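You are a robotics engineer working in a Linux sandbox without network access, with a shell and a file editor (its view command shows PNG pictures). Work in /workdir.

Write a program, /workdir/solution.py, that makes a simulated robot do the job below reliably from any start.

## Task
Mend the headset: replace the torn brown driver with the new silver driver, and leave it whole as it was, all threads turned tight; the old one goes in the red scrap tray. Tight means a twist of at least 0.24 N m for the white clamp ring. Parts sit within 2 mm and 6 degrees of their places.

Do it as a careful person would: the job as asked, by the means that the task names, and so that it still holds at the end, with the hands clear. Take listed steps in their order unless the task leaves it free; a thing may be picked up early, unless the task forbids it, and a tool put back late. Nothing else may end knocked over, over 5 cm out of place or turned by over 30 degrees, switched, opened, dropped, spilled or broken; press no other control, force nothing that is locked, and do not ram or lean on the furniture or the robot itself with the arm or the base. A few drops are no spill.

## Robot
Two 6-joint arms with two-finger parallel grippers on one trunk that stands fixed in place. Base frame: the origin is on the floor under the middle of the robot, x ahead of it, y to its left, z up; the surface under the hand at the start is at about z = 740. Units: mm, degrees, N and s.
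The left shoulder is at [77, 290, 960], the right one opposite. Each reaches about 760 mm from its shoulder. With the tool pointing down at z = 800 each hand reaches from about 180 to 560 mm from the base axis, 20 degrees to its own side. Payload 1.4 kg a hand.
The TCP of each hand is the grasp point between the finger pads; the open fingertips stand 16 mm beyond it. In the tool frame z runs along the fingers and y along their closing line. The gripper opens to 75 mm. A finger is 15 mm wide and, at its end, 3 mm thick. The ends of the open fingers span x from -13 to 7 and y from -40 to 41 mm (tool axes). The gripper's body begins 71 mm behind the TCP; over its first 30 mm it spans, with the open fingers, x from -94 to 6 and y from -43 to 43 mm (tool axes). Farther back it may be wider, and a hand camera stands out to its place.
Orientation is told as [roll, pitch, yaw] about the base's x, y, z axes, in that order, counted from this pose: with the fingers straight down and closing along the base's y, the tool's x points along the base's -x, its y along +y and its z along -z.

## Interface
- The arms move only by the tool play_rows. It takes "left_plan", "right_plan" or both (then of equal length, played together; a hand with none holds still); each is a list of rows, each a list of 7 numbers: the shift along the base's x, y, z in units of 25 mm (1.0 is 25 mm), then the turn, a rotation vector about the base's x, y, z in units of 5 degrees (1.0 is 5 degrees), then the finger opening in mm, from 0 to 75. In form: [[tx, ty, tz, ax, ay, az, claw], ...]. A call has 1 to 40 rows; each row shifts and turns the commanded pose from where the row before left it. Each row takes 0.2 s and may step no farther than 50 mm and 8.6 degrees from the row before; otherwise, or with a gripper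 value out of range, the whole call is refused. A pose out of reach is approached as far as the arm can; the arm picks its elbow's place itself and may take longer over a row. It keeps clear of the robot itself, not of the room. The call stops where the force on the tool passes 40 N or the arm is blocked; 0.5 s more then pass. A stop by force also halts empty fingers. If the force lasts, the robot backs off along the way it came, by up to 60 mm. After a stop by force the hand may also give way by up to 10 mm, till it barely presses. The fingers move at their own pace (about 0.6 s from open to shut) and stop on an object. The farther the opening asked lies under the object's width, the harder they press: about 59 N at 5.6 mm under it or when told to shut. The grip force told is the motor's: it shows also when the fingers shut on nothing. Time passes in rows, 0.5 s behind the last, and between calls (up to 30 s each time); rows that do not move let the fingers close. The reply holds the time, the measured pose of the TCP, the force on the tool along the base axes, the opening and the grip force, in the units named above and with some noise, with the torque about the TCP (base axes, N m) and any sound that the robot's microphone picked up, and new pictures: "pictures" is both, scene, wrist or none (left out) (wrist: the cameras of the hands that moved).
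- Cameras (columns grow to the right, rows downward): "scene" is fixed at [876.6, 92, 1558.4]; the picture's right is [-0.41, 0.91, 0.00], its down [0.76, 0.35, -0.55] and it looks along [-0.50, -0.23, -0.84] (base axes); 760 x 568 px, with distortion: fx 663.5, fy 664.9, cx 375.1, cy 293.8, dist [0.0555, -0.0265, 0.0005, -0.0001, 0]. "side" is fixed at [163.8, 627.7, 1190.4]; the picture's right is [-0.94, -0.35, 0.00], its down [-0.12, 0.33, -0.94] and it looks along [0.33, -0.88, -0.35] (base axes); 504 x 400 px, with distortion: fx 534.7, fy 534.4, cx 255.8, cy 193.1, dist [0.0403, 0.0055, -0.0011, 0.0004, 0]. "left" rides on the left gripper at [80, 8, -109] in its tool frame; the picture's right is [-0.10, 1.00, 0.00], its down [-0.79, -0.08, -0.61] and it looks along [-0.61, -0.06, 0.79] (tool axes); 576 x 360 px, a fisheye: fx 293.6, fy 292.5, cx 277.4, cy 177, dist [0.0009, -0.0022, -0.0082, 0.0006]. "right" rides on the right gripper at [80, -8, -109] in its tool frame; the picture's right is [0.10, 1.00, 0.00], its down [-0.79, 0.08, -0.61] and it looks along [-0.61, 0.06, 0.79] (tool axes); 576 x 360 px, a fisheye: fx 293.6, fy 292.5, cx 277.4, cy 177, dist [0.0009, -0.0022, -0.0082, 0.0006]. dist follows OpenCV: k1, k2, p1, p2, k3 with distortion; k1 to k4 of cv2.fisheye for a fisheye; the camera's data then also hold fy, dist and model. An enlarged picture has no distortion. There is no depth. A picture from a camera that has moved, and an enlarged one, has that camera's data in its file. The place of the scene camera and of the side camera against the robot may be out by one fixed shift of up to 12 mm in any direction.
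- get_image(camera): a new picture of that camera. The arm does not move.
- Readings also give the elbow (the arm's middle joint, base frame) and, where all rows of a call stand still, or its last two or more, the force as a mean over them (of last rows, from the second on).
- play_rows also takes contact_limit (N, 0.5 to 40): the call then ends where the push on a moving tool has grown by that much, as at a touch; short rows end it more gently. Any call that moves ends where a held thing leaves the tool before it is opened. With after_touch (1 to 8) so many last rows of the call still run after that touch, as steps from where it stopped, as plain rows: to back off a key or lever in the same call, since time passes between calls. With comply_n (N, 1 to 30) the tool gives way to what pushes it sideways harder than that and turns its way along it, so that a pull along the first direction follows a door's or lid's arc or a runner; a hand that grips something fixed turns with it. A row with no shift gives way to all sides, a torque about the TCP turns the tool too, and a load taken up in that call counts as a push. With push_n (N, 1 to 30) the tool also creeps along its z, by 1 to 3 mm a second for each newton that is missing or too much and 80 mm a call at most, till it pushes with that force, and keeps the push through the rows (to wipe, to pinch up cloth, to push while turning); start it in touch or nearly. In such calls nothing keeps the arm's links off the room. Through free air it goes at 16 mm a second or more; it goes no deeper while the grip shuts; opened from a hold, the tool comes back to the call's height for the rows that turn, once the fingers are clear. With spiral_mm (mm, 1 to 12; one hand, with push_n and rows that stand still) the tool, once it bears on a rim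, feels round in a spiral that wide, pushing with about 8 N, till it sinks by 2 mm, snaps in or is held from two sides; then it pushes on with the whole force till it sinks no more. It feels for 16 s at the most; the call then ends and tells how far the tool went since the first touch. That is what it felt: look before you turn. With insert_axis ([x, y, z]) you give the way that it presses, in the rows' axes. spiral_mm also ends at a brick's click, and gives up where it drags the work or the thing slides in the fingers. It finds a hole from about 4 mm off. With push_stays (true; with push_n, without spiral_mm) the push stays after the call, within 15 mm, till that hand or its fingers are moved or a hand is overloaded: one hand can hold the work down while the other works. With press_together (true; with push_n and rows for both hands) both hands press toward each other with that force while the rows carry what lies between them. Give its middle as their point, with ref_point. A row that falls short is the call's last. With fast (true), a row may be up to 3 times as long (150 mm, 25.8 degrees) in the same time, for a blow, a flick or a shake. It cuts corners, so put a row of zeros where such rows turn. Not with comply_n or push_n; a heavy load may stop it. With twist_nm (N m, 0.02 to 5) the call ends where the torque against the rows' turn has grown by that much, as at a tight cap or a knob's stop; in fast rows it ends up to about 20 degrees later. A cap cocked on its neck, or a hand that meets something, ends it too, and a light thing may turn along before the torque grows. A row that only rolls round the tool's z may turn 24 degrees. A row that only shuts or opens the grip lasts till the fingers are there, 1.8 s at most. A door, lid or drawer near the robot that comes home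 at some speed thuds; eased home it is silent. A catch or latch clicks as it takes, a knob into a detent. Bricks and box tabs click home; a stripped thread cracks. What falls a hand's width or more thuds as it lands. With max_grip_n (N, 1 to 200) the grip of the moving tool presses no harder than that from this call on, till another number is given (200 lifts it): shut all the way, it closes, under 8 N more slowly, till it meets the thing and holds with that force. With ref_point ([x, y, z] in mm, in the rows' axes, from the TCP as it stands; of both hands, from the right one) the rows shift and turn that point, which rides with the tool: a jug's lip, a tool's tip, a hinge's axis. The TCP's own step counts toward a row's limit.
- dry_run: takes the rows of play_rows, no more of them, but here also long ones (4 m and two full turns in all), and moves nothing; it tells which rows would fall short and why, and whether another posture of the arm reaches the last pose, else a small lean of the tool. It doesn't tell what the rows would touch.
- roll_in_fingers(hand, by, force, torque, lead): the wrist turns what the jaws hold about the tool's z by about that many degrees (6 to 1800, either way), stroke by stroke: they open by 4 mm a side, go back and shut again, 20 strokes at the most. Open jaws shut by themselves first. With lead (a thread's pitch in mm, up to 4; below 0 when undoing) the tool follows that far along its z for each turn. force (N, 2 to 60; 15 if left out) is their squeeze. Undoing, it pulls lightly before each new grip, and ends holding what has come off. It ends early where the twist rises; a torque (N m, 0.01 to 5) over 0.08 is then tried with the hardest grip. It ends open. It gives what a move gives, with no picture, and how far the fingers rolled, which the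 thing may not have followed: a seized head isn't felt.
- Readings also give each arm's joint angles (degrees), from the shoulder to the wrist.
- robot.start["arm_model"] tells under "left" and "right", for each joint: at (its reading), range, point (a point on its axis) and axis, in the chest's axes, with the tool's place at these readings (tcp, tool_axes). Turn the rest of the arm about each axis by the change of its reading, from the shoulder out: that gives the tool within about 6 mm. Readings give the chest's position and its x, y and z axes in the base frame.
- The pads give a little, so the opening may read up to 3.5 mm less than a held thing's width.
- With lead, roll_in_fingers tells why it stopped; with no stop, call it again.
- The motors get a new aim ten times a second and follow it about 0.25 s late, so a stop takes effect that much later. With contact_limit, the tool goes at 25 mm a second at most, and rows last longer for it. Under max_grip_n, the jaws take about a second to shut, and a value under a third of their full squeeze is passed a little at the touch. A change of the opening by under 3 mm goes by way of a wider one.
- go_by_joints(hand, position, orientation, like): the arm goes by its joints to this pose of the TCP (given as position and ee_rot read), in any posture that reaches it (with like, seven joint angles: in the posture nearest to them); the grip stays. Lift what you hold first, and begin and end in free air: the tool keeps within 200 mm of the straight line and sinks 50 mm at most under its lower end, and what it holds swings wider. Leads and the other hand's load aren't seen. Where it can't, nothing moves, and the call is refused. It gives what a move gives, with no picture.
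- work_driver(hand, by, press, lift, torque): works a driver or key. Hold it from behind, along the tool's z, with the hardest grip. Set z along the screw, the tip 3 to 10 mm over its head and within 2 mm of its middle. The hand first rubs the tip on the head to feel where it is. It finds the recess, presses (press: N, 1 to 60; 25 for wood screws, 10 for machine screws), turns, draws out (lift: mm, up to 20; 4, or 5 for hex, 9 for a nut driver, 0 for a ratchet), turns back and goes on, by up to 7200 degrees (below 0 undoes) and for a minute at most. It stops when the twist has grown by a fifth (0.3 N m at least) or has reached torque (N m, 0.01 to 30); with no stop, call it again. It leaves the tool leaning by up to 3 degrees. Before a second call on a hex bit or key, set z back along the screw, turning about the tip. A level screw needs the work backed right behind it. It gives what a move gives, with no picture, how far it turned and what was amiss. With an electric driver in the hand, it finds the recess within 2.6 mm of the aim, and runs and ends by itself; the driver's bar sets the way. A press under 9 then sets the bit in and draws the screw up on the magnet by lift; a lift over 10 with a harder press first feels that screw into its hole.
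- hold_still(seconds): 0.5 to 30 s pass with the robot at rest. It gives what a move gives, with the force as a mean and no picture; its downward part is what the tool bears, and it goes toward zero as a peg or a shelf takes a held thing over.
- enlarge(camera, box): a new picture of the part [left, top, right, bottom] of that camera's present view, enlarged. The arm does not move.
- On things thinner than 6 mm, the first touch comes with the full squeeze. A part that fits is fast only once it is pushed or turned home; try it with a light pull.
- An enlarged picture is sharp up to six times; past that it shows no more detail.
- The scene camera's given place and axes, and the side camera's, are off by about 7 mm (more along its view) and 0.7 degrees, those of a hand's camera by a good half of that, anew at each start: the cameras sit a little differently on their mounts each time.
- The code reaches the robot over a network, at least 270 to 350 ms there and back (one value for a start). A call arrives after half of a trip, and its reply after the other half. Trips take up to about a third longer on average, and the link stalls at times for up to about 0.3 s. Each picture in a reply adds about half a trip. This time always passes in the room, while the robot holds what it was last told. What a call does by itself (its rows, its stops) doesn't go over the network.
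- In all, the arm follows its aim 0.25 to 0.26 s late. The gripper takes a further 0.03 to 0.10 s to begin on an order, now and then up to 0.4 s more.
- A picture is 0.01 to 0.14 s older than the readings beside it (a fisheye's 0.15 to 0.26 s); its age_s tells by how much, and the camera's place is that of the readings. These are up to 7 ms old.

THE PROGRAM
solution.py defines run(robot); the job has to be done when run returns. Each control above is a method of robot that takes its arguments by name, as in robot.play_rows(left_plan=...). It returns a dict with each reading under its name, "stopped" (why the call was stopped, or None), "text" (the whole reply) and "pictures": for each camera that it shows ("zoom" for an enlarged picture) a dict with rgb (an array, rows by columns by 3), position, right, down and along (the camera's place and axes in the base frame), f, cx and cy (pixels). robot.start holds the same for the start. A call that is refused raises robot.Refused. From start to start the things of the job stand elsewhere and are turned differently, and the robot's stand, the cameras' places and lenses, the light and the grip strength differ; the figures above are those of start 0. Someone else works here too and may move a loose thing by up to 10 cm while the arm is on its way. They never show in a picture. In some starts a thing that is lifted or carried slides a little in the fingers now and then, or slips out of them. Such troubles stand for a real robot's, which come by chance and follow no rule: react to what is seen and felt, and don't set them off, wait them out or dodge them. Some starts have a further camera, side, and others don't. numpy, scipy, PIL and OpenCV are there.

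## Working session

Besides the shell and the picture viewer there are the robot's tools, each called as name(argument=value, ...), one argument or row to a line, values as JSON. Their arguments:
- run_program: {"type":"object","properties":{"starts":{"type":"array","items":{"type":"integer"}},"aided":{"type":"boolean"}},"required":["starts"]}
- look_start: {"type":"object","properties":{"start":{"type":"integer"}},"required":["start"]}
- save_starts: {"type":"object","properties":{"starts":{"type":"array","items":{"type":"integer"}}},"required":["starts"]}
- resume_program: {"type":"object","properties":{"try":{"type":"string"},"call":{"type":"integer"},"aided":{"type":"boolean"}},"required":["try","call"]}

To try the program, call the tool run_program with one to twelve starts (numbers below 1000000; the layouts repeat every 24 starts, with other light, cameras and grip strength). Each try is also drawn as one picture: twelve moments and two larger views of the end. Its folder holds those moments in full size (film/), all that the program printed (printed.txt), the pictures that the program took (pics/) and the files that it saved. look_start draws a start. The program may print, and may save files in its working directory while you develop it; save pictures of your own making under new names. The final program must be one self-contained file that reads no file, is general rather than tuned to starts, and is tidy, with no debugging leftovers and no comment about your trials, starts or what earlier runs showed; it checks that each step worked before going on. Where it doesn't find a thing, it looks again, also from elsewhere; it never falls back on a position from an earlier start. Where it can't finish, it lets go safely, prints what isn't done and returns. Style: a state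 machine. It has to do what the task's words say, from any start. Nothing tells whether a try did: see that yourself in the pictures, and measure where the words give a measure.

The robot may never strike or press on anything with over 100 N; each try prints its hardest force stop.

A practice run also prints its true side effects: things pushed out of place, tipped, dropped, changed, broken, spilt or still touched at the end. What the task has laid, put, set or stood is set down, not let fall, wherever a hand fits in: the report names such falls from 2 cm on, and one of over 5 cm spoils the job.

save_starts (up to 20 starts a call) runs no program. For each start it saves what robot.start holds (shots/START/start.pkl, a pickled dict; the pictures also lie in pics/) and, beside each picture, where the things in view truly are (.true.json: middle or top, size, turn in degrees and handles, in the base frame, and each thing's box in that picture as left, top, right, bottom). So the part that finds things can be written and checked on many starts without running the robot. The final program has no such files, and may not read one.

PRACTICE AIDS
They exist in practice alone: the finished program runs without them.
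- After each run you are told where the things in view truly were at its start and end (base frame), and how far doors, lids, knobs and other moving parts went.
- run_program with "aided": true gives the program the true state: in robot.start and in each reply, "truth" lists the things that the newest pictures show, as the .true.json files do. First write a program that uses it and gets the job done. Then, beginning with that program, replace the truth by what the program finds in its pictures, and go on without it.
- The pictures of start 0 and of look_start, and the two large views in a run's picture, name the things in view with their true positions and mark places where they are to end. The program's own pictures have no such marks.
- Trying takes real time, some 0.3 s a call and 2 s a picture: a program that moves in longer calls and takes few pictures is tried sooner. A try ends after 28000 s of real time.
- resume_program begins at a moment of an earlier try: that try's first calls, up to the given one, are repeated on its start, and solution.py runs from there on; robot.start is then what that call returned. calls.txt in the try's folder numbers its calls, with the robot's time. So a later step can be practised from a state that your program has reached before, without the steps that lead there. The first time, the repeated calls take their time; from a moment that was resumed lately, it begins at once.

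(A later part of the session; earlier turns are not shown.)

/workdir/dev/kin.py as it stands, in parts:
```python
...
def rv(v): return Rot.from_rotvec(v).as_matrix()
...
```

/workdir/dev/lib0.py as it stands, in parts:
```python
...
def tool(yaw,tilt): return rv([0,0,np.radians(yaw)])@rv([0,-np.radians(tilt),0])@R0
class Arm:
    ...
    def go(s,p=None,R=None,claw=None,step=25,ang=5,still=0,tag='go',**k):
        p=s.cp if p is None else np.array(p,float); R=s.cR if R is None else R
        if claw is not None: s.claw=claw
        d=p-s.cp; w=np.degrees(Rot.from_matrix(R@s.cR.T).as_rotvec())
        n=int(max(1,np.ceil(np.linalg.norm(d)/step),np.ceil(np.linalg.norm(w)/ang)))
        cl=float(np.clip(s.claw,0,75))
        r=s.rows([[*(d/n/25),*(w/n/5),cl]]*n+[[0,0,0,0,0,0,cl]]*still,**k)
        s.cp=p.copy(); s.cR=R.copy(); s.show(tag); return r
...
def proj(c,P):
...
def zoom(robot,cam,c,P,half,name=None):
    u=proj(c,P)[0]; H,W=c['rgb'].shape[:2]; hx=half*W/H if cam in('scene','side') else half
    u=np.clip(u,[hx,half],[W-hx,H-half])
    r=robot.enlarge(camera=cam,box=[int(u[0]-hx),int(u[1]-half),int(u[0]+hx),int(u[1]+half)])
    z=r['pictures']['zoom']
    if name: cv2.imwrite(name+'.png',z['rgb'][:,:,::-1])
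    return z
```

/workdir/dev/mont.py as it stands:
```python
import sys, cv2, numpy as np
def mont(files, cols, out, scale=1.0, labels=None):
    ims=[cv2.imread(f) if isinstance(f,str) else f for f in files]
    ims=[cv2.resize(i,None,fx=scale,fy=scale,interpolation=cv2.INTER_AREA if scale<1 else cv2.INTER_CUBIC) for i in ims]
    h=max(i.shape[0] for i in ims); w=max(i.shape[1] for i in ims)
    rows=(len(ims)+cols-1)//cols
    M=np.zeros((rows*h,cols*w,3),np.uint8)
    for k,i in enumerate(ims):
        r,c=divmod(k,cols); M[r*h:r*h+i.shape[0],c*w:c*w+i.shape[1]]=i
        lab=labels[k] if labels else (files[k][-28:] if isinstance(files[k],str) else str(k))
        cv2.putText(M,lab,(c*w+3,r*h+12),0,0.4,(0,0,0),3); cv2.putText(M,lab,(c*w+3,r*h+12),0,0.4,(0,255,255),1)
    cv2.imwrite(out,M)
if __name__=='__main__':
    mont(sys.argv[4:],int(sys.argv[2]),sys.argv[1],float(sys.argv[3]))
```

View /workdir/dev/m.png

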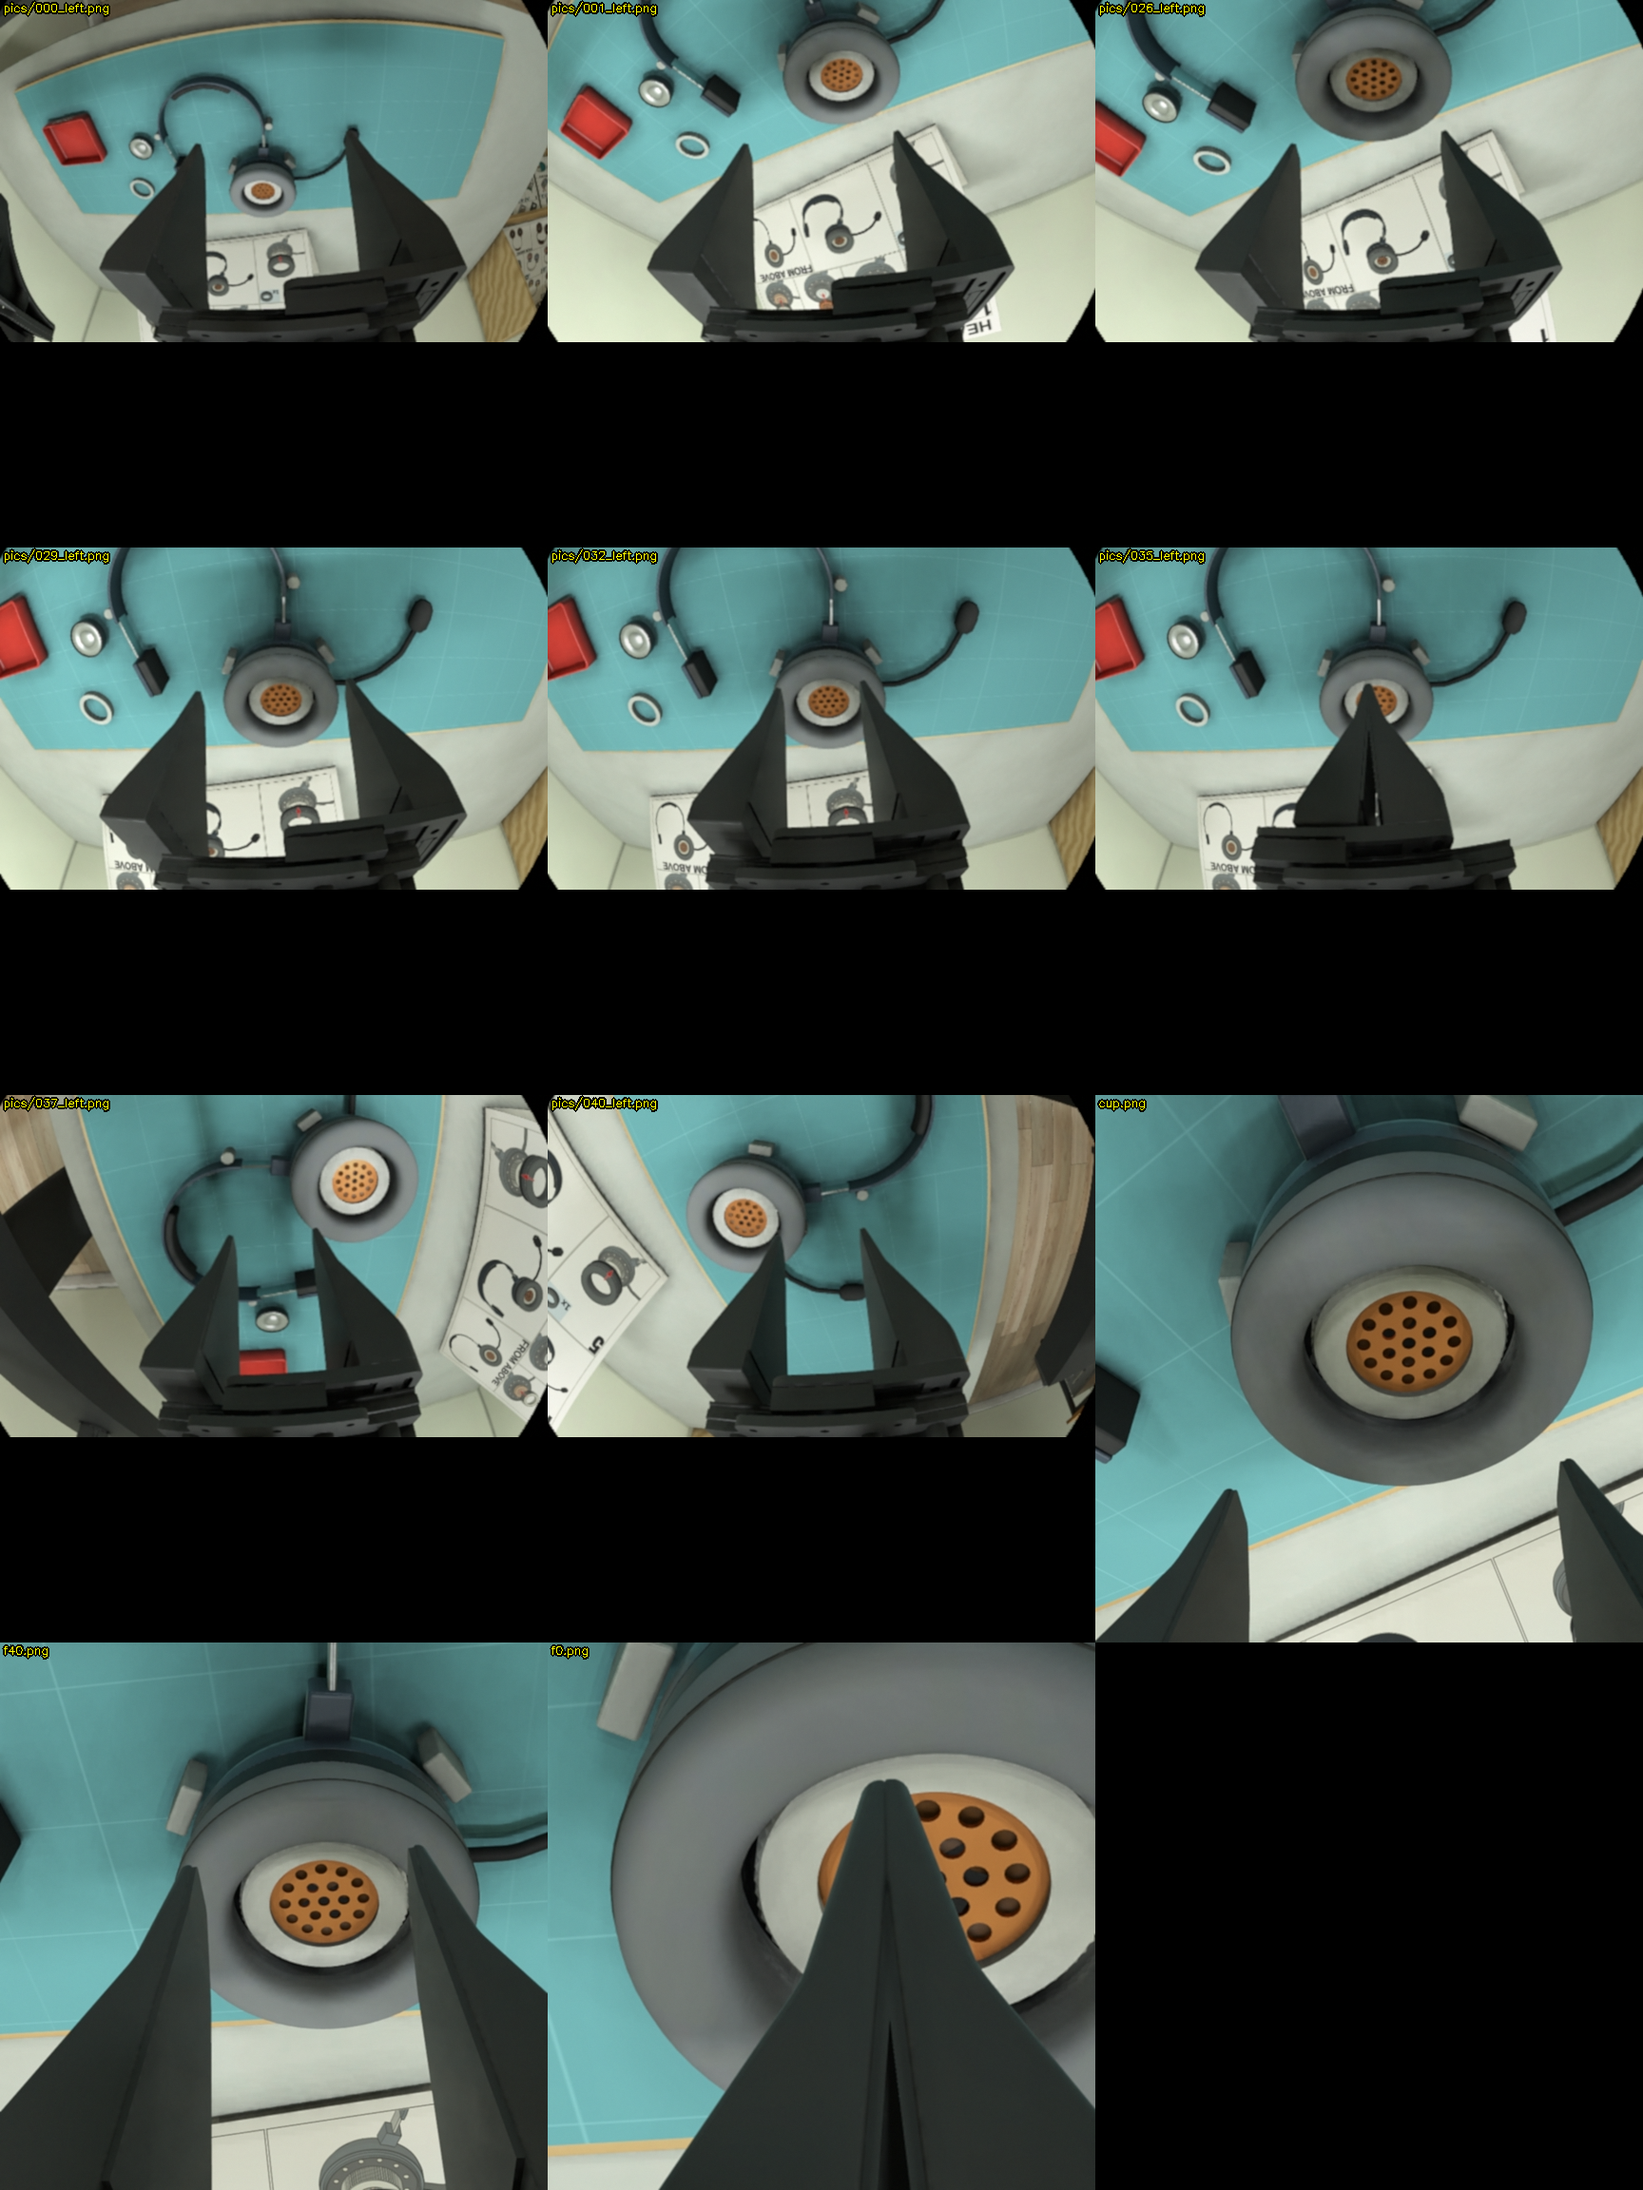

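View /workdir/dev/m2.png

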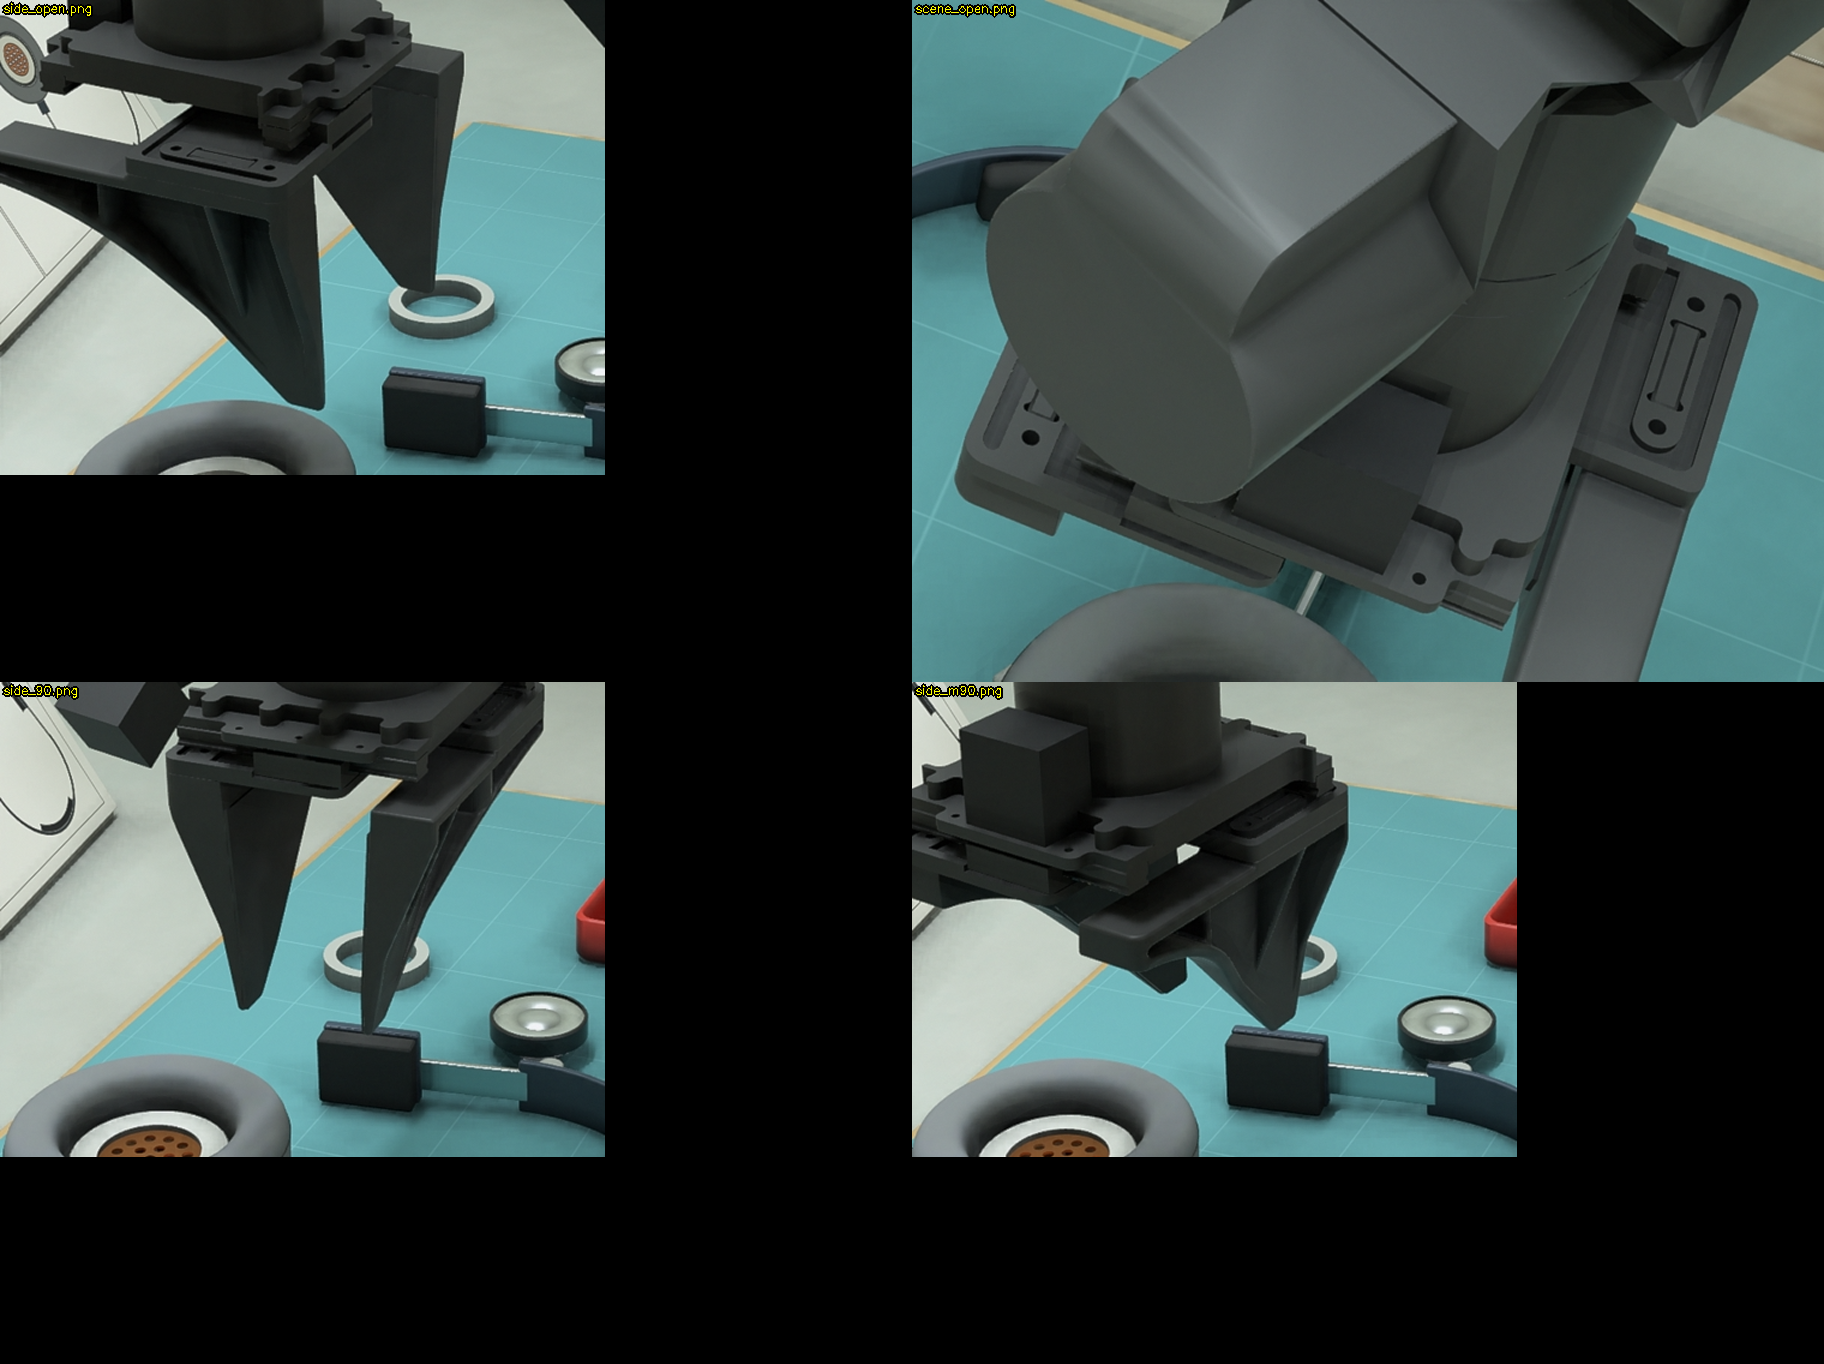

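```bash
cd /workdir; cat >> dev/lib0.py <<'E'
import json,glob,os
def load(png):
    c=json.load(open(png[:-4]+'.json'))
    for k in ('position','right','down','along'): c[k]=np.array(c[k])
    c['rgb']=cv2.imread(png)[:,:,::-1].copy(); return c
def rectify(c,z,x0,x1,y0,y1,s=2.0,O=np.zeros(3),Rw=np.eye(3)):
    X,Y=np.meshgrid(np.arange(x1,x0,-1/s),np.arange(y1,y0,-1/s),indexing='ij')
    u=proj(c,np.c_[X.ravel(),Y.ravel(),np.full(X.size,z)]@Rw.T+O).reshape(*X.shape,2).astype(np.float32)
    return cv2.remap(c['rgb'],u[...,0],u[...,1],cv2.INTER_CUBIC)
def truths(n):
    t={}
    for f in glob.glob(f'/workdir/shots/{n}/pics/*.true.json'):
        for x in json.load(open(f))['things']: t[x['name']]=x
    return t
E
python3 - <<'E'
import sys; sys.path.insert(0,'dev')
from lib0 import *
from mont import mont
ims=[]
for n,cam in ((9,'scene'),(9,'left')):
    c=load(f'shots/{n}/pics/000_{cam}.png'); b=np.array(truths(n)['teal work board']['centre'])
    im=rectify(c,752,b[0]-190,b[0]+190,b[1]-430,b[1]+430,1.6)[:,:,::-1].copy()
    g=im[...,1].astype(np.float32); hp=cv2.GaussianBlur(g,(0,0),1)-cv2.GaussianBlur(g,(0,0),5)
    im=np.clip(im+6*np.clip(hp,-4,4)[...,None],0,255).astype(np.uint8)
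    cv2.rectangle(im,(48,48),(48+1280,48+512),(0,0,255),1)
    ims.append(im)
mont(ims,1,'dev/m.png')
for n in range(40):
    t=truths(n)
    if 'headset leaflet' in t:
        l=t['headset leaflet'];b=t['teal work board']; Rb=rv([0,0,np.radians(b['yaw']+90)])
        print(n,Rb.T@(np.array(l['centre'])-b['centre']),l['size'],l['yaw']-b['yaw'])
E
```

```text
2 [ 334.46 -113.84  117.  ] [420.0, 193.0, 265.0] 9.0
4 [327.   5. 117.] [420.0, 193.0, 265.0] 7.0
8 [297.  64. 117.] [420.0, 193.0, 265.0] -2.0
10 [303.  -7. 117.] [420.0, 193.0, 265.0] 5.0
17 [336. -34. 117.] [420.0, 193.0, 265.0] -15.0
21 [299. -79. 117.] [420.0, 193.0, 265.0] -4.0
26 [ 334.46 -113.84  117.  ] [420.0, 193.0, 265.0] 9.0
28 [327.   5. 117.] [420.0, 193.0, 265.0] 7.0
32 [297.  64. 117.] [420.0, 193.0, 265.0] -2.0
34 [303.  -6. 117.] [420.0, 193.0, 265.0] 5.0
35 [293.  49. 117.] [420.0, 193.0, 265.0] 0.0
```

View /workdir/dev/m.png

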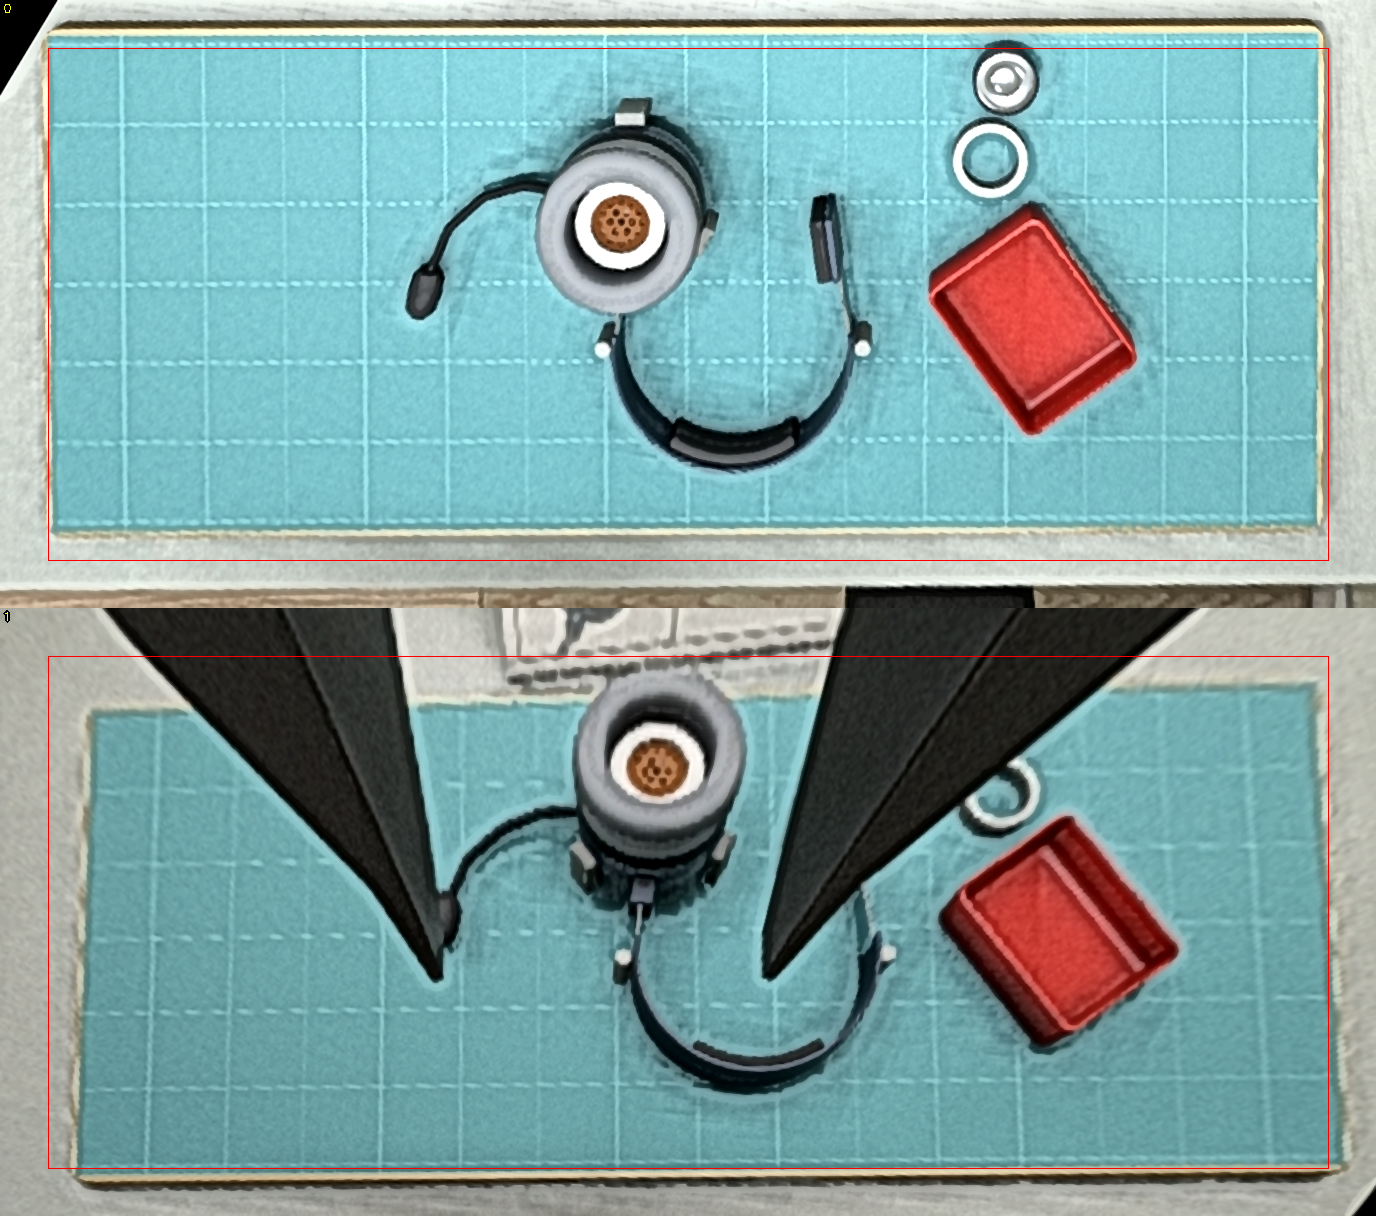

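```bash
cd /workdir; python3 - <<'E'
import sys; sys.path.insert(0,'dev')
from lib0 import *
from mont import mont
# colour statistics of mat, table, in all starts/cameras
for n in range(0,40,2):
    t=truths(n); b=t['teal work board']; Rb=rv([0,0,np.radians(b['yaw']+90)]); O=np.array([*b['centre'][:2],752])
    out=[]
    for cam in ('scene','left','right'):
        c=load(f'shots/{n}/pics/000_{cam}.png'); im=cv2.GaussianBlur(c['rgb'],(0,0),1).astype(float)+1
        v=np.log(im[...,1]*im[...,2])/2-np.log(im[...,0])
        m=(v>0.2)&(im[...,1]>60)
        out.append(f"{np.median(im[m],0).astype(int)} {np.percentile(v[m],[10,50,90]).round(2)} oth {np.percentile(v[~m&(im[...,1]>100)],[50,98]).round(2)}")
    print(n,*out,sep=' | ')
E
```

```text
0 | [112 184 187] [0.49 0.5  0.52] oth [0.03 0.08] | [ 92 147 146] [0.44 0.47 0.49] oth [-0.01  0.07] | [103 165 165] [0.44 0.48 0.5 ] oth [-0.    0.06]
2 | [120 185 178] [0.4  0.42 0.44] oth [-0.06  0.  ] | [164 245 233] [0.3  0.37 0.39] oth [-0.    0.01] | [115 178 172] [0.4  0.42 0.44] oth [-0.05  0.02]
4 | [100 156 156] [0.42 0.44 0.47] oth [-0.03  0.02] | [102 159 162] [0.43 0.46 0.48] oth [-0.02  0.06] | [102 158 158] [0.42 0.44 0.46] oth [-0.04  0.03]
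6 | [114 186 195] [0.5  0.52 0.53] oth [0.03 0.09] | [116 189 199] [0.48 0.52 0.54] oth [0.05 0.11] | [109 174 179] [0.45 0.49 0.5 ] oth [0.02 0.05]
8 | [127 186 179] [0.34 0.36 0.39] oth [-0.08  0.  ] | [108 159 153] [0.35 0.37 0.39] oth [-0.09  0.01] | [122 174 166] [0.31 0.33 0.35] oth [-0.12  0.05]
10 | [131 182 174] [0.29 0.31 0.33] oth [-0.13 -0.02] | [124 178 166] [0.3  0.32 0.35] oth [-0.12  0.08] | [144 208 198] [0.32 0.33 0.36] oth [-0.1   0.03]
12 | [114 177 172] [0.41 0.42 0.43] oth [-0.06  0.  ] | [104 170 174] [0.46 0.5  0.51] oth [0.04 0.09] | [118 180 175] [0.38 0.41 0.42] oth [-0.05  0.02]
14 | [111 165 157] [0.34 0.37 0.38] oth [-0.11 -0.04] | [130 187 174] [0.31 0.33 0.34] oth [-0.17 -0.03] | [125 183 172] [0.34 0.36 0.37] oth [-0.1  -0.02]
16 | [ 94 154 154] [0.45 0.49 0.5 ] oth [0.   0.05] | [121 197 195] [0.43 0.49 0.49] oth [0.02 0.08] | [110 176 179] [0.45 0.48 0.49] oth [0.01 0.05]
18 | [100 155 153] [0.41 0.43 0.44] oth [-0.06 -0.  ] | [113 171 163] [0.36 0.39 0.4 ] oth [-0.09 -0.01] | [109 167 164] [0.39 0.42 0.43] oth [-0.06 -0.  ]
20 | [123 186 187] [0.41 0.42 0.44] oth [-0.04  0.01] | [116 175 170] [0.38 0.4  0.43] oth [-0.06  0.03] | [118 176 172] [0.37 0.39 0.41] oth [-0.07  0.02]
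22 | [111 177 176] [0.42 0.46 0.47] oth [-0.01  0.04] | [128 192 184] [0.36 0.39 0.4 ] oth [-0.06  0.03] | [122 197 199] [0.45 0.49 0.5 ] oth [0.03 0.06]
24 | [134 196 178] [0.32 0.33 0.34] oth [-0.11 -0.03] | [135 202 191] [0.35 0.37 0.38] oth [-0.06  0.  ] | [128 190 180] [0.35 0.37 0.4 ] oth [-0.07  0.02]
26 | [115 176 169] [0.38 0.41 0.42] oth [-0.08 -0.  ] | [107 170 168] [0.43 0.46 0.48] oth [-0.02  0.04] | [107 164 158] [0.39 0.41 0.43] oth [-0.07  0.  ]
28 | [117 180 171] [0.38 0.4  0.42] oth [-0.07 -0.  ] | [116 179 170] [0.39 0.41 0.43] oth [-0.06  0.03] | [104 164 157] [0.41 0.44 0.45] oth [-0.04  0.03]
30 | [139 204 197] [0.34 0.37 0.38] oth [-0.08 -0.  ] | [152 220 216] [0.34 0.36 0.37] oth [-0.08  0.  ] | [127 184 178] [0.34 0.36 0.37] oth [-0.09  0.01]
32 | [115 180 181] [0.39 0.45 0.47] oth [-0.02  0.02] | [117 162 152] [0.28 0.29 0.31] oth [-0.18  0.07] | [104 166 168] [0.44 0.48 0.51] oth [0.02 0.08]
34 | [103 157 151] [0.38 0.4  0.41] oth [-0.06 -0.01] | [118 176 167] [0.35 0.37 0.39] oth [-0.09  0.03] | [121 186 183] [0.4  0.43 0.44] oth [-0.03  0.03]
36 | [118 180 173] [0.37 0.41 0.42] oth [-0.07 -0.02] | [120 188 183] [0.39 0.44 0.45] oth [-0.03  0.01] | [127 197 192] [0.39 0.42 0.43] oth [-0.05  0.01]
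38 | [112 182 185] [0.46 0.49 0.5 ] oth [0.02 0.07] | [101 165 165] [0.45 0.5  0.5 ] oth [0.02 0.07] | [117 181 178] [0.39 0.43 0.44] oth [-0.04  0.01]
```

```bash
cd /workdir; cat > dev/pose0.py <<'E'
from lib0 import *
from scipy import ndimage as ndi
from scipy.optimize import least_squares
MAT=np.array([156.,396.])
def rays(c,u):
    x=(u[:,0]-c['cx'])/c['f']; y=(u[:,1]-c['cy'])/c.get('fy',c['f'])
    if c.get('model')=='fisheye':
        d=np.hypot(x,y); th=d.copy(); k=c['dist']
        for _ in range(8): th=d/(1+k[0]*th**2+k[1]*th**4+k[2]*th**6+k[3]*th**8)
        s=np.sin(th)/np.maximum(d,1e-9); v=np.c_[x*s,y*s,np.cos(th)]
    else:
        if c.get('model')=='radial':
            p=cv2.undistortPoints(np.c_[x,y][:,None].astype(float),np.eye(3),np.array(c['dist'],float))[:,0]; x,y=p.T
        v=np.c_[x,y,np.ones(len(x))]; v/=np.linalg.norm(v,axis=1)[:,None]
    return v
def camR(c): return Rot.from_matrix(np.c_[c['right'],c['down'],c['along']]).as_matrix()
def withpose(c,R,t):
    d=dict(c); d.update(right=R[:,0],down=R[:,1],along=R[:,2],position=t); return d
def tealness(c,s=0.8):
    im=cv2.GaussianBlur(c['rgb'].astype(np.float32),(0,0),s)+4
    return np.log(im[...,1]*im[...,2])/2-np.log(im[...,0]), im[...,1]
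def samp(im,u): return ndi.map_coordinates(im,[u[...,1],u[...,0]],order=1,mode='nearest')
def coarse(c,R,t):
    v,g=tealness(c); lv=np.median(v[(v>0.22)&(g>60)]); gl=np.median(g[(v>0.22)&(g>60)])
    m=((v>lv-0.25)&(g>0.45*gl)).astype(np.uint8); m=cv2.morphologyEx(m,cv2.MORPH_OPEN,np.ones((3,3)))
    cs,_=cv2.findContours(m,cv2.RETR_EXTERNAL,cv2.CHAIN_APPROX_NONE)
    u=np.vstack([k[:,0] for k in cs if len(k)>60]).astype(float)[::2]
    sm=cv2.GaussianBlur(m.astype(np.float32),(0,0),2); n=-np.c_[samp(cv2.Sobel(sm,-1,1,0),u),samp(cv2.Sobel(sm,-1,0,1),u)]; n/=np.linalg.norm(n,axis=1)[:,None]+1e-9
    H,W=m.shape; ok=(u[:,0]>4)&(u[:,1]>4)&(u[:,0]<W-5)&(u[:,1]<H-5)
    ok&=(samp(g,u+2*n)>0.7*gl)&(samp(v,u+2.5*n)<lv-0.35)&(samp(g,u+9*n)>0.6*gl)&(samp(v,u+9*n)<lv-0.3)&(samp(v,u+16*n)<lv-0.3)
    u=u[ok]+0.5*n[ok]; V=rays(c,u); x=np.zeros(6)
    def f(x,sc):
        Rr=rv(x[:3])@R; tt=t+x[3:]; D=V@Rr.T; s=-tt[2]/np.minimum(D[:,2],-0.05); P=tt+D*s[:,None]
        r=np.max(np.abs(P[:,:2])-MAT,axis=1)*(-D[:,2])/s*300
        return np.r_[np.sign(r)*np.sqrt(np.log1p((r/sc)**2)),x[:3]/np.radians(3),x[3:]/12]
    for sc in (20,8,3,1.5): x=least_squares(f,x,args=(sc,),x_scale=[.01]*3+[3]*3,max_nfev=20).x
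    return rv(x[:3])@R,t+x[3:]
def gridpts():
    P=[];D=[]
    for x in range(-100,101,50):
        y=np.arange(-385,386,6.); P.append(np.c_[np.full(len(y),x),y,0*y]); D.append(np.tile([0,1.,0],(len(y),1)))
    for y in range(-350,351,50):
        x=np.arange(-147,148,6.); P.append(np.c_[x,np.full(len(x),y),0*x]); D.append(np.tile([1.,0,0],(len(x),1)))
    return np.vstack(P),np.vstack(D)
GP,GD=gridpts()
def fine(cs,R,t,dbg=None,wins=(5,3,2)):
    pre=[]
    for c in cs:
        v,g=tealness(c,0.7); lv=np.median(v[(v>0.22)&(g>60)])
        m=cv2.erode(((np.abs(v-lv)<0.15)&(g>40)).astype(np.uint8),np.ones((5,5))).astype(np.float32); m[:2]=0;m[-2:]=0;m[:,:2]=0;m[:,-2:]=0
        pre.append((np.log(cv2.GaussianBlur(c['rgb'].astype(np.float32)@np.float32([.45,.4,.15]),(0,0),0.7)+4),m))
    for win in wins:
        obs=[]
        for c,(g,m) in zip(cs,pre):
            k=c['f']/293; cc=withpose(c,R,t); vis=(GP-t)@R[:,2]>30; P=GP[vis];D=GD[vis]
            u=proj(cc,P); d=proj(cc,P+D)-u; n=np.c_[-d[:,1],d[:,0]]/np.linalg.norm(d,axis=1)[:,None]
            wd=np.maximum(2.5,0.9*np.linalg.norm(d,axis=1))
            ok=(samp(m,u)>.9)&(samp(m,u+n*win*k)>.9)&(samp(m,u-n*win*k)>.9); P,u,d,n,wd=P[ok],u[ok],d[ok],n[ok],wd[ok]
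            o=np.arange(-win*k,win*k+.01,0.25*k)
            def prof(off): return np.mean([samp(g,(u+a*d+off*wd[:,None]*n)[:,None]+o[None,:,None]*n[:,None]) for a in np.arange(-6,6.1,1.)],0)
            p0=prof(0); a,b=prof(-1),prof(1); r=p0-(a+b)/2
            j=r.argmax(1); i=np.arange(len(j)); ok=(j>0)&(j<len(o)-1)&((p0-np.maximum(a,b))[i,j]>0.006)
            obs.append((c,P[ok],(u+o[j][:,None]*n)[ok],n[ok],k**.5))
        def f(x):
            Rr=rv(x[:3])@R; r=np.concatenate([((proj(withpose(c,Rr,t+x[3:]),P)-u)*n).sum(1)/k for c,P,u,n,k in obs])/0.35
            return np.r_[np.sign(r)*np.sqrt(np.log1p(r**2)),x[:3]/np.radians(3),x[3:]/12]
        sol=least_squares(f,np.zeros(6),x_scale=[.01]*3+[3]*3,max_nfev=30); x=sol.x; R=rv(x[:3])@R; t=t+x[3:]
    C=np.sqrt(np.diag(np.linalg.inv(sol.jac.T@sol.jac)))
    if dbg is not None:
        for c,P,u,n,k in obs:
            im=c['rgb'][:,:,::-1].copy()
            for q in proj(withpose(c,R,t),GP[(GP-t)@R[:,2]>30]): cv2.circle(im,(int(round(np.clip(q[0],-9,2000))),int(round(np.clip(q[1],-9,2000)))),0,(0,0,255))
            for q in u: cv2.circle(im,(int(round(q[0])),int(round(q[1]))),0,(255,0,0))
            dbg.append(im)
    return R,t,(len(sol.fun),int((np.abs(sol.fun)<1).sum()),np.degrees(C[:3]).round(2),C[3:].round(2))
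def board(n):
    b=truths(n)['teal work board']; return rv([0,0,np.radians(b['yaw']+90)]),np.array([*b['centre'][:2],752.])
def truecam(cs,Rb,O,dbg=None):
    c=cs[0]; R=Rb.T@camR(c); t=Rb.T@(c['position']-O)
    R,t=coarse(c,R,t); R,t,q=fine(cs,R,t,dbg)
    return Rb@R,Rb@t+O,q
def toolerr(c,R,t,hand):
    R1=camR(c); off=np.array([80,8 if hand=='left' else -8,-109.]); s=1 if hand=='left' else -1
    Rc=Rot.from_matrix(np.c_[[-.1*s,.995,0],[-.79,-.08*s,-.61],[-.61,-.06*s,.79]]).as_matrix()
    p0=c['position']-R1@Rc.T@off; p1=t-R@Rc.T@off
    return np.degrees(Rot.from_matrix(R@R1.T).as_rotvec()),p1-p0,p0
E
python3 - <<'E'
import sys; sys.path.insert(0,'dev')
from pose0 import *
from mont import mont
dbg=[]
for n in range(0,12):
    Rb,O=board(n)
    for cam in ('left','right'):
        c=load(f'shots/{n}/pics/000_{cam}.png'); t0=time.time()
        R,t,q=truecam([c],Rb,O,dbg if n<3 else None)
        print(n,cam,*toolerr(c,R,t,cam)[:2],q,round(time.time()-t0,1))
Rb,O=board(0)
for k in (1,26,29,32,35,37,40):
    c=load(f'runs/004_start0/pics/{k:03d}_left.png'); R,t,q=truecam([c],Rb,O)
    print(k,*toolerr(c,R,t,'left'),q)
mont(dbg,3,'dev/m.png')
E
```

```text
0 left [-2.38 -2.13 -0.77] [ -0.62 -11.23  -4.93] (589, 440, array([0.02, 0.04, 0.02]), array([0.25, 0.21, 0.18])) 0.9
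0 right [-4.01  0.42  1.36] [10.36 -8.23 -7.06] (683, 577, array([0.02, 0.04, 0.01]), array([0.25, 0.19, 0.2 ])) 0.9
1 left [1.56 0.19 2.37] [ 5.94  3.28 -1.18] (537, 426, array([0.03, 0.06, 0.02]), array([0.38, 0.29, 0.22])) 0.9
1 right [-1.47 -0.38 -4.42] [ 2.09 -3.28  0.54] (683, 566, array([0.03, 0.05, 0.02]), array([0.33, 0.22, 0.23])) 0.9
2 left [-2.09 -1.83  1.45] [6.49 2.23 2.53] (173, 155, array([0.07, 0.15, 0.03]), array([1.  , 0.48, 0.32])) 0.4
2 right [-0.11 -4.36  4.42] [ 7.41  5.81 -2.33] (439, 356, array([0.03, 0.07, 0.02]), array([0.41, 0.32, 0.36])) 0.4
3 left [-0.59  0.74 -0.25] [-3.67  0.74  0.99] (472, 357, array([0.03, 0.05, 0.03]), array([0.41, 0.34, 0.45])) 0.3
3 right [-0.57 -1.25  1.22] [-0.4  -0.81  1.31] (578, 492, array([0.03, 0.04, 0.02]), array([0.33, 0.25, 0.28])) 0.5
4 left [0.06 0.06 2.49] [-1.94  0.51  0.61] (687, 536, array([0.02, 0.05, 0.01]), array([0.29, 0.18, 0.14])) 0.5
4 right [-2.14 -0.49  2.44] [ 3.28 -5.41 -0.54] (568, 474, array([0.03, 0.05, 0.02]), array([0.35, 0.23, 0.2 ])) 0.4
5 left [ 0.26 -4.09  1.16] [ 8.15 -1.24 -9.81] (657, 500, array([0.02, 0.04, 0.01]), array([0.24, 0.17, 0.16])) 0.4
5 right [-0.09  2.8   1.36] [ 5.68 -1.64 -3.41] (658, 520, array([0.02, 0.04, 0.02]), array([0.27, 0.21, 0.21])) 0.4
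6 left [ 1.76 -1.28 -1.54] [-3.45 -0.68  5.2 ] (774, 608, array([0.02, 0.04, 0.01]), array([0.23, 0.18, 0.14])) 0.4
6 right [-3.03 -2.44  4.17] [ 5.74 -0.43 -2.15] (615, 555, array([0.02, 0.04, 0.02]), array([0.29, 0.21, 0.25])) 0.4
7 left [ 1.31 -3.89 -1.12] [  5.49  -1.44 -12.3 ] (730, 579, array([0.02, 0.04, 0.01]), array([0.2 , 0.17, 0.15])) 0.9
7 right [-2.26 -0.05 -6.11] [-2.41 -3.18  3.09] (594, 462, array([0.02, 0.04, 0.02]), array([0.28, 0.21, 0.21])) 0.7
8 left [ 0.05 -4.1  -1.5 ] [ 2.01 -6.05 -2.79] (732, 593, array([0.02, 0.04, 0.01]), array([0.23, 0.17, 0.13])) 0.7
8 right [-2.95  3.75  0.49] [ 9.61 -9.38  2.04] (618, 552, array([0.02, 0.05, 0.01]), array([0.29, 0.17, 0.17])) 0.7
9 left [ 1.01 -2.45 -0.17] [-4.22  2.22  1.6 ] (724, 551, array([0.02, 0.04, 0.02]), array([0.23, 0.19, 0.18])) 0.7
9 right [-0.47 -0.74 -0.4 ] [ 3.8   5.24 -5.66] (528, 432, array([0.03, 0.05, 0.02]), array([0.3 , 0.27, 0.28])) 0.7
10 left [ 1.76  2.37 -0.73] [-0.29  4.71  0.39] (663, 524, array([0.02, 0.04, 0.01]), array([0.26, 0.19, 0.16])) 0.7
10 right [ 1.73 -0.98 -2.35] [-4.79  5.16  1.16] (480, 385, array([0.03, 0.05, 0.02]), array([0.31, 0.22, 0.24])) 0.6
11 left [ 1.   -0.31  0.9 ] [-0.23 -0.39  0.07] (470, 381, array([0.03, 0.05, 0.02]), array([0.33, 0.25, 0.31])) 0.4
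11 right [-2.02  0.61 -1.78] [ 1.97 -4.69 -5.06] (704, 580, array([0.02, 0.04, 0.01]), array([0.24, 0.18, 0.19])) 0.6
1 [-1.75 -0.75 -0.31] [-7.51 -9.74 -0.23] [470.51  95.58 903.09] (375, 308, array([0.02, 0.04, 0.02]), array([0.21, 0.15, 0.12]))
26 [-1.86 -1.63 -1.44] [-0.95 -9.65 -2.52] [495.96  94.47 856.59] (275, 226, array([0.03, 0.05, 0.02]), array([0.19, 0.15, 0.1 ]))
29 [-2.22 -2.11 -0.78] [ 1.43 -7.62 -5.41] [438.35  97.19 880.56] (584, 471, array([0.02, 0.04, 0.01]), array([0.16, 0.11, 0.09]))
32 [-2.23 -2.09 -0.76] [ 1.05 -7.75 -5.68] [437.04  97.33 881.79] (626, 522, array([0.01, 0.04, 0.01]), array([0.16, 0.11, 0.09]))
35 [-2.23 -2.1  -0.74] [ 1.09 -7.8  -5.66] [436.8   97.34 881.89] (633, 501, array([0.02, 0.04, 0.01]), array([0.15, 0.11, 0.09]))
37 [-1.74 -1.06 -0.6 ] [-6.5  -6.03 -6.66] [436.42  96.51 875.67] (189, 169, array([0.05, 0.07, 0.02]), array([0.32, 0.2 , 0.19]))
40 [-1.69 -2.67 -0.99] [ 3.69 -3.78 -2.86] [435.    95.06 876.3 ] (285, 249, array([0.04, 0.05, 0.02]), array([0.25, 0.16, 0.15]))
```

View /workdir/dev/m.png

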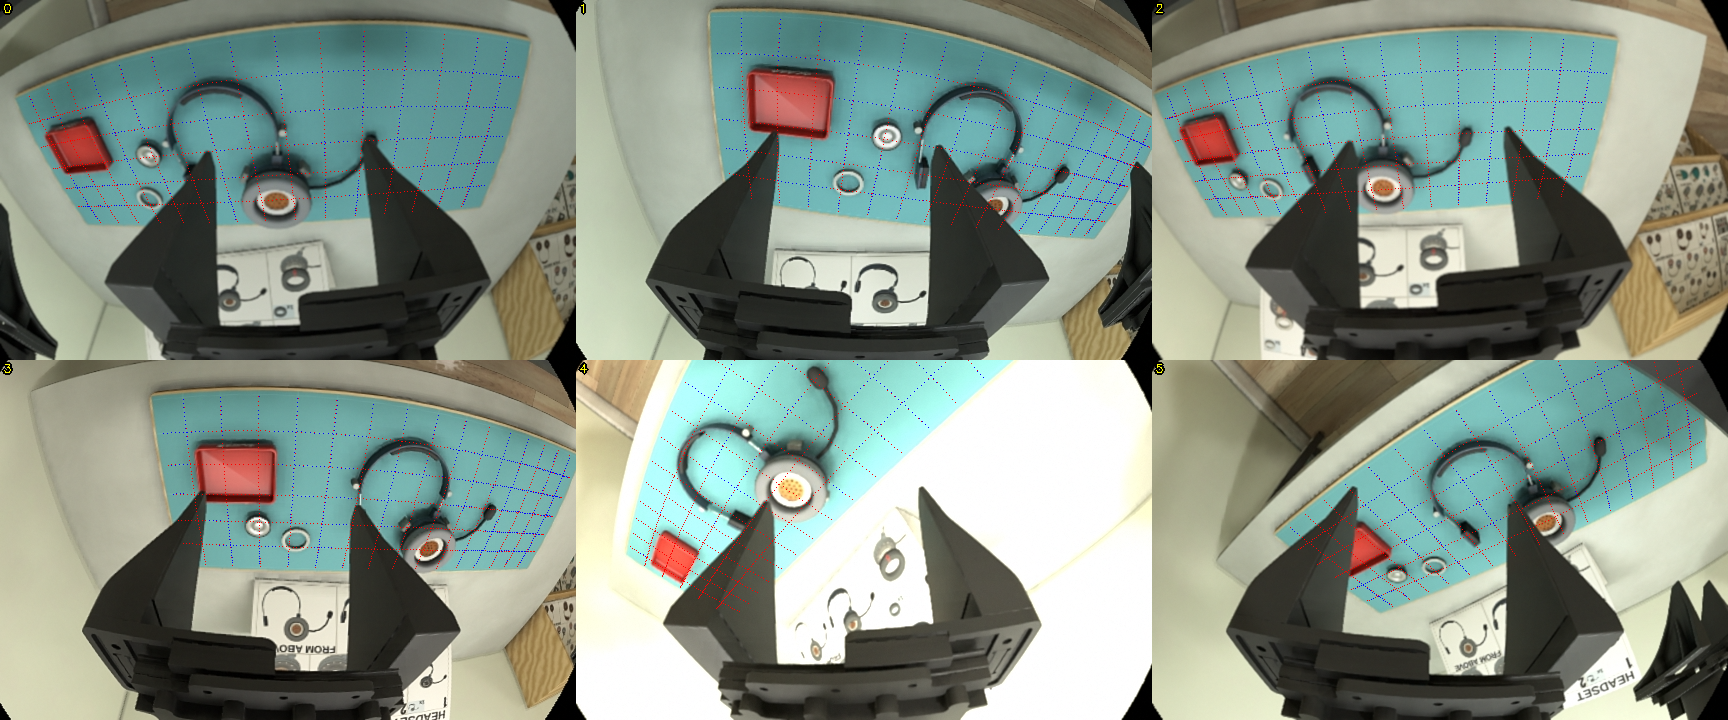

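```bash
cd /workdir; cat > solution.py <<'E'
import sys; sys.path.insert(0,'/workdir/dev')
from lib0 import *
def run(robot):
    L=Arm(robot,'left'); Rr=Arm(robot,'right'); S=robot.start['pictures']
    L.go([380,290,830],tool(0,0),still=3)
    for w in (75,50,25):
        r=L.go(claw=w,still=4,pictures='wrist'); c=r['pictures']['left']
        for s in (-1,1):
            zoom(robot,'left',c,L.p+L.R@[6,s*(w/2+2),2],48,f'tip{w}_{s}')
    # profile of the left fingers from the right camera
    L.go([400,130,860],tool(0,0),claw=40,still=3,pictures='wrist')
    r=Rr.go([400,-10,800],tool(90,25),claw=75,still=3,pictures='wrist'); c=r['pictures']['right']
    zoom(robot,'right',c,L.p+[10,-20,10],60,'prof')
    zoom(robot,'side',S['side'],L.p+[10,0,10],36,'prof_side')
E
```

```text
(no output)
```

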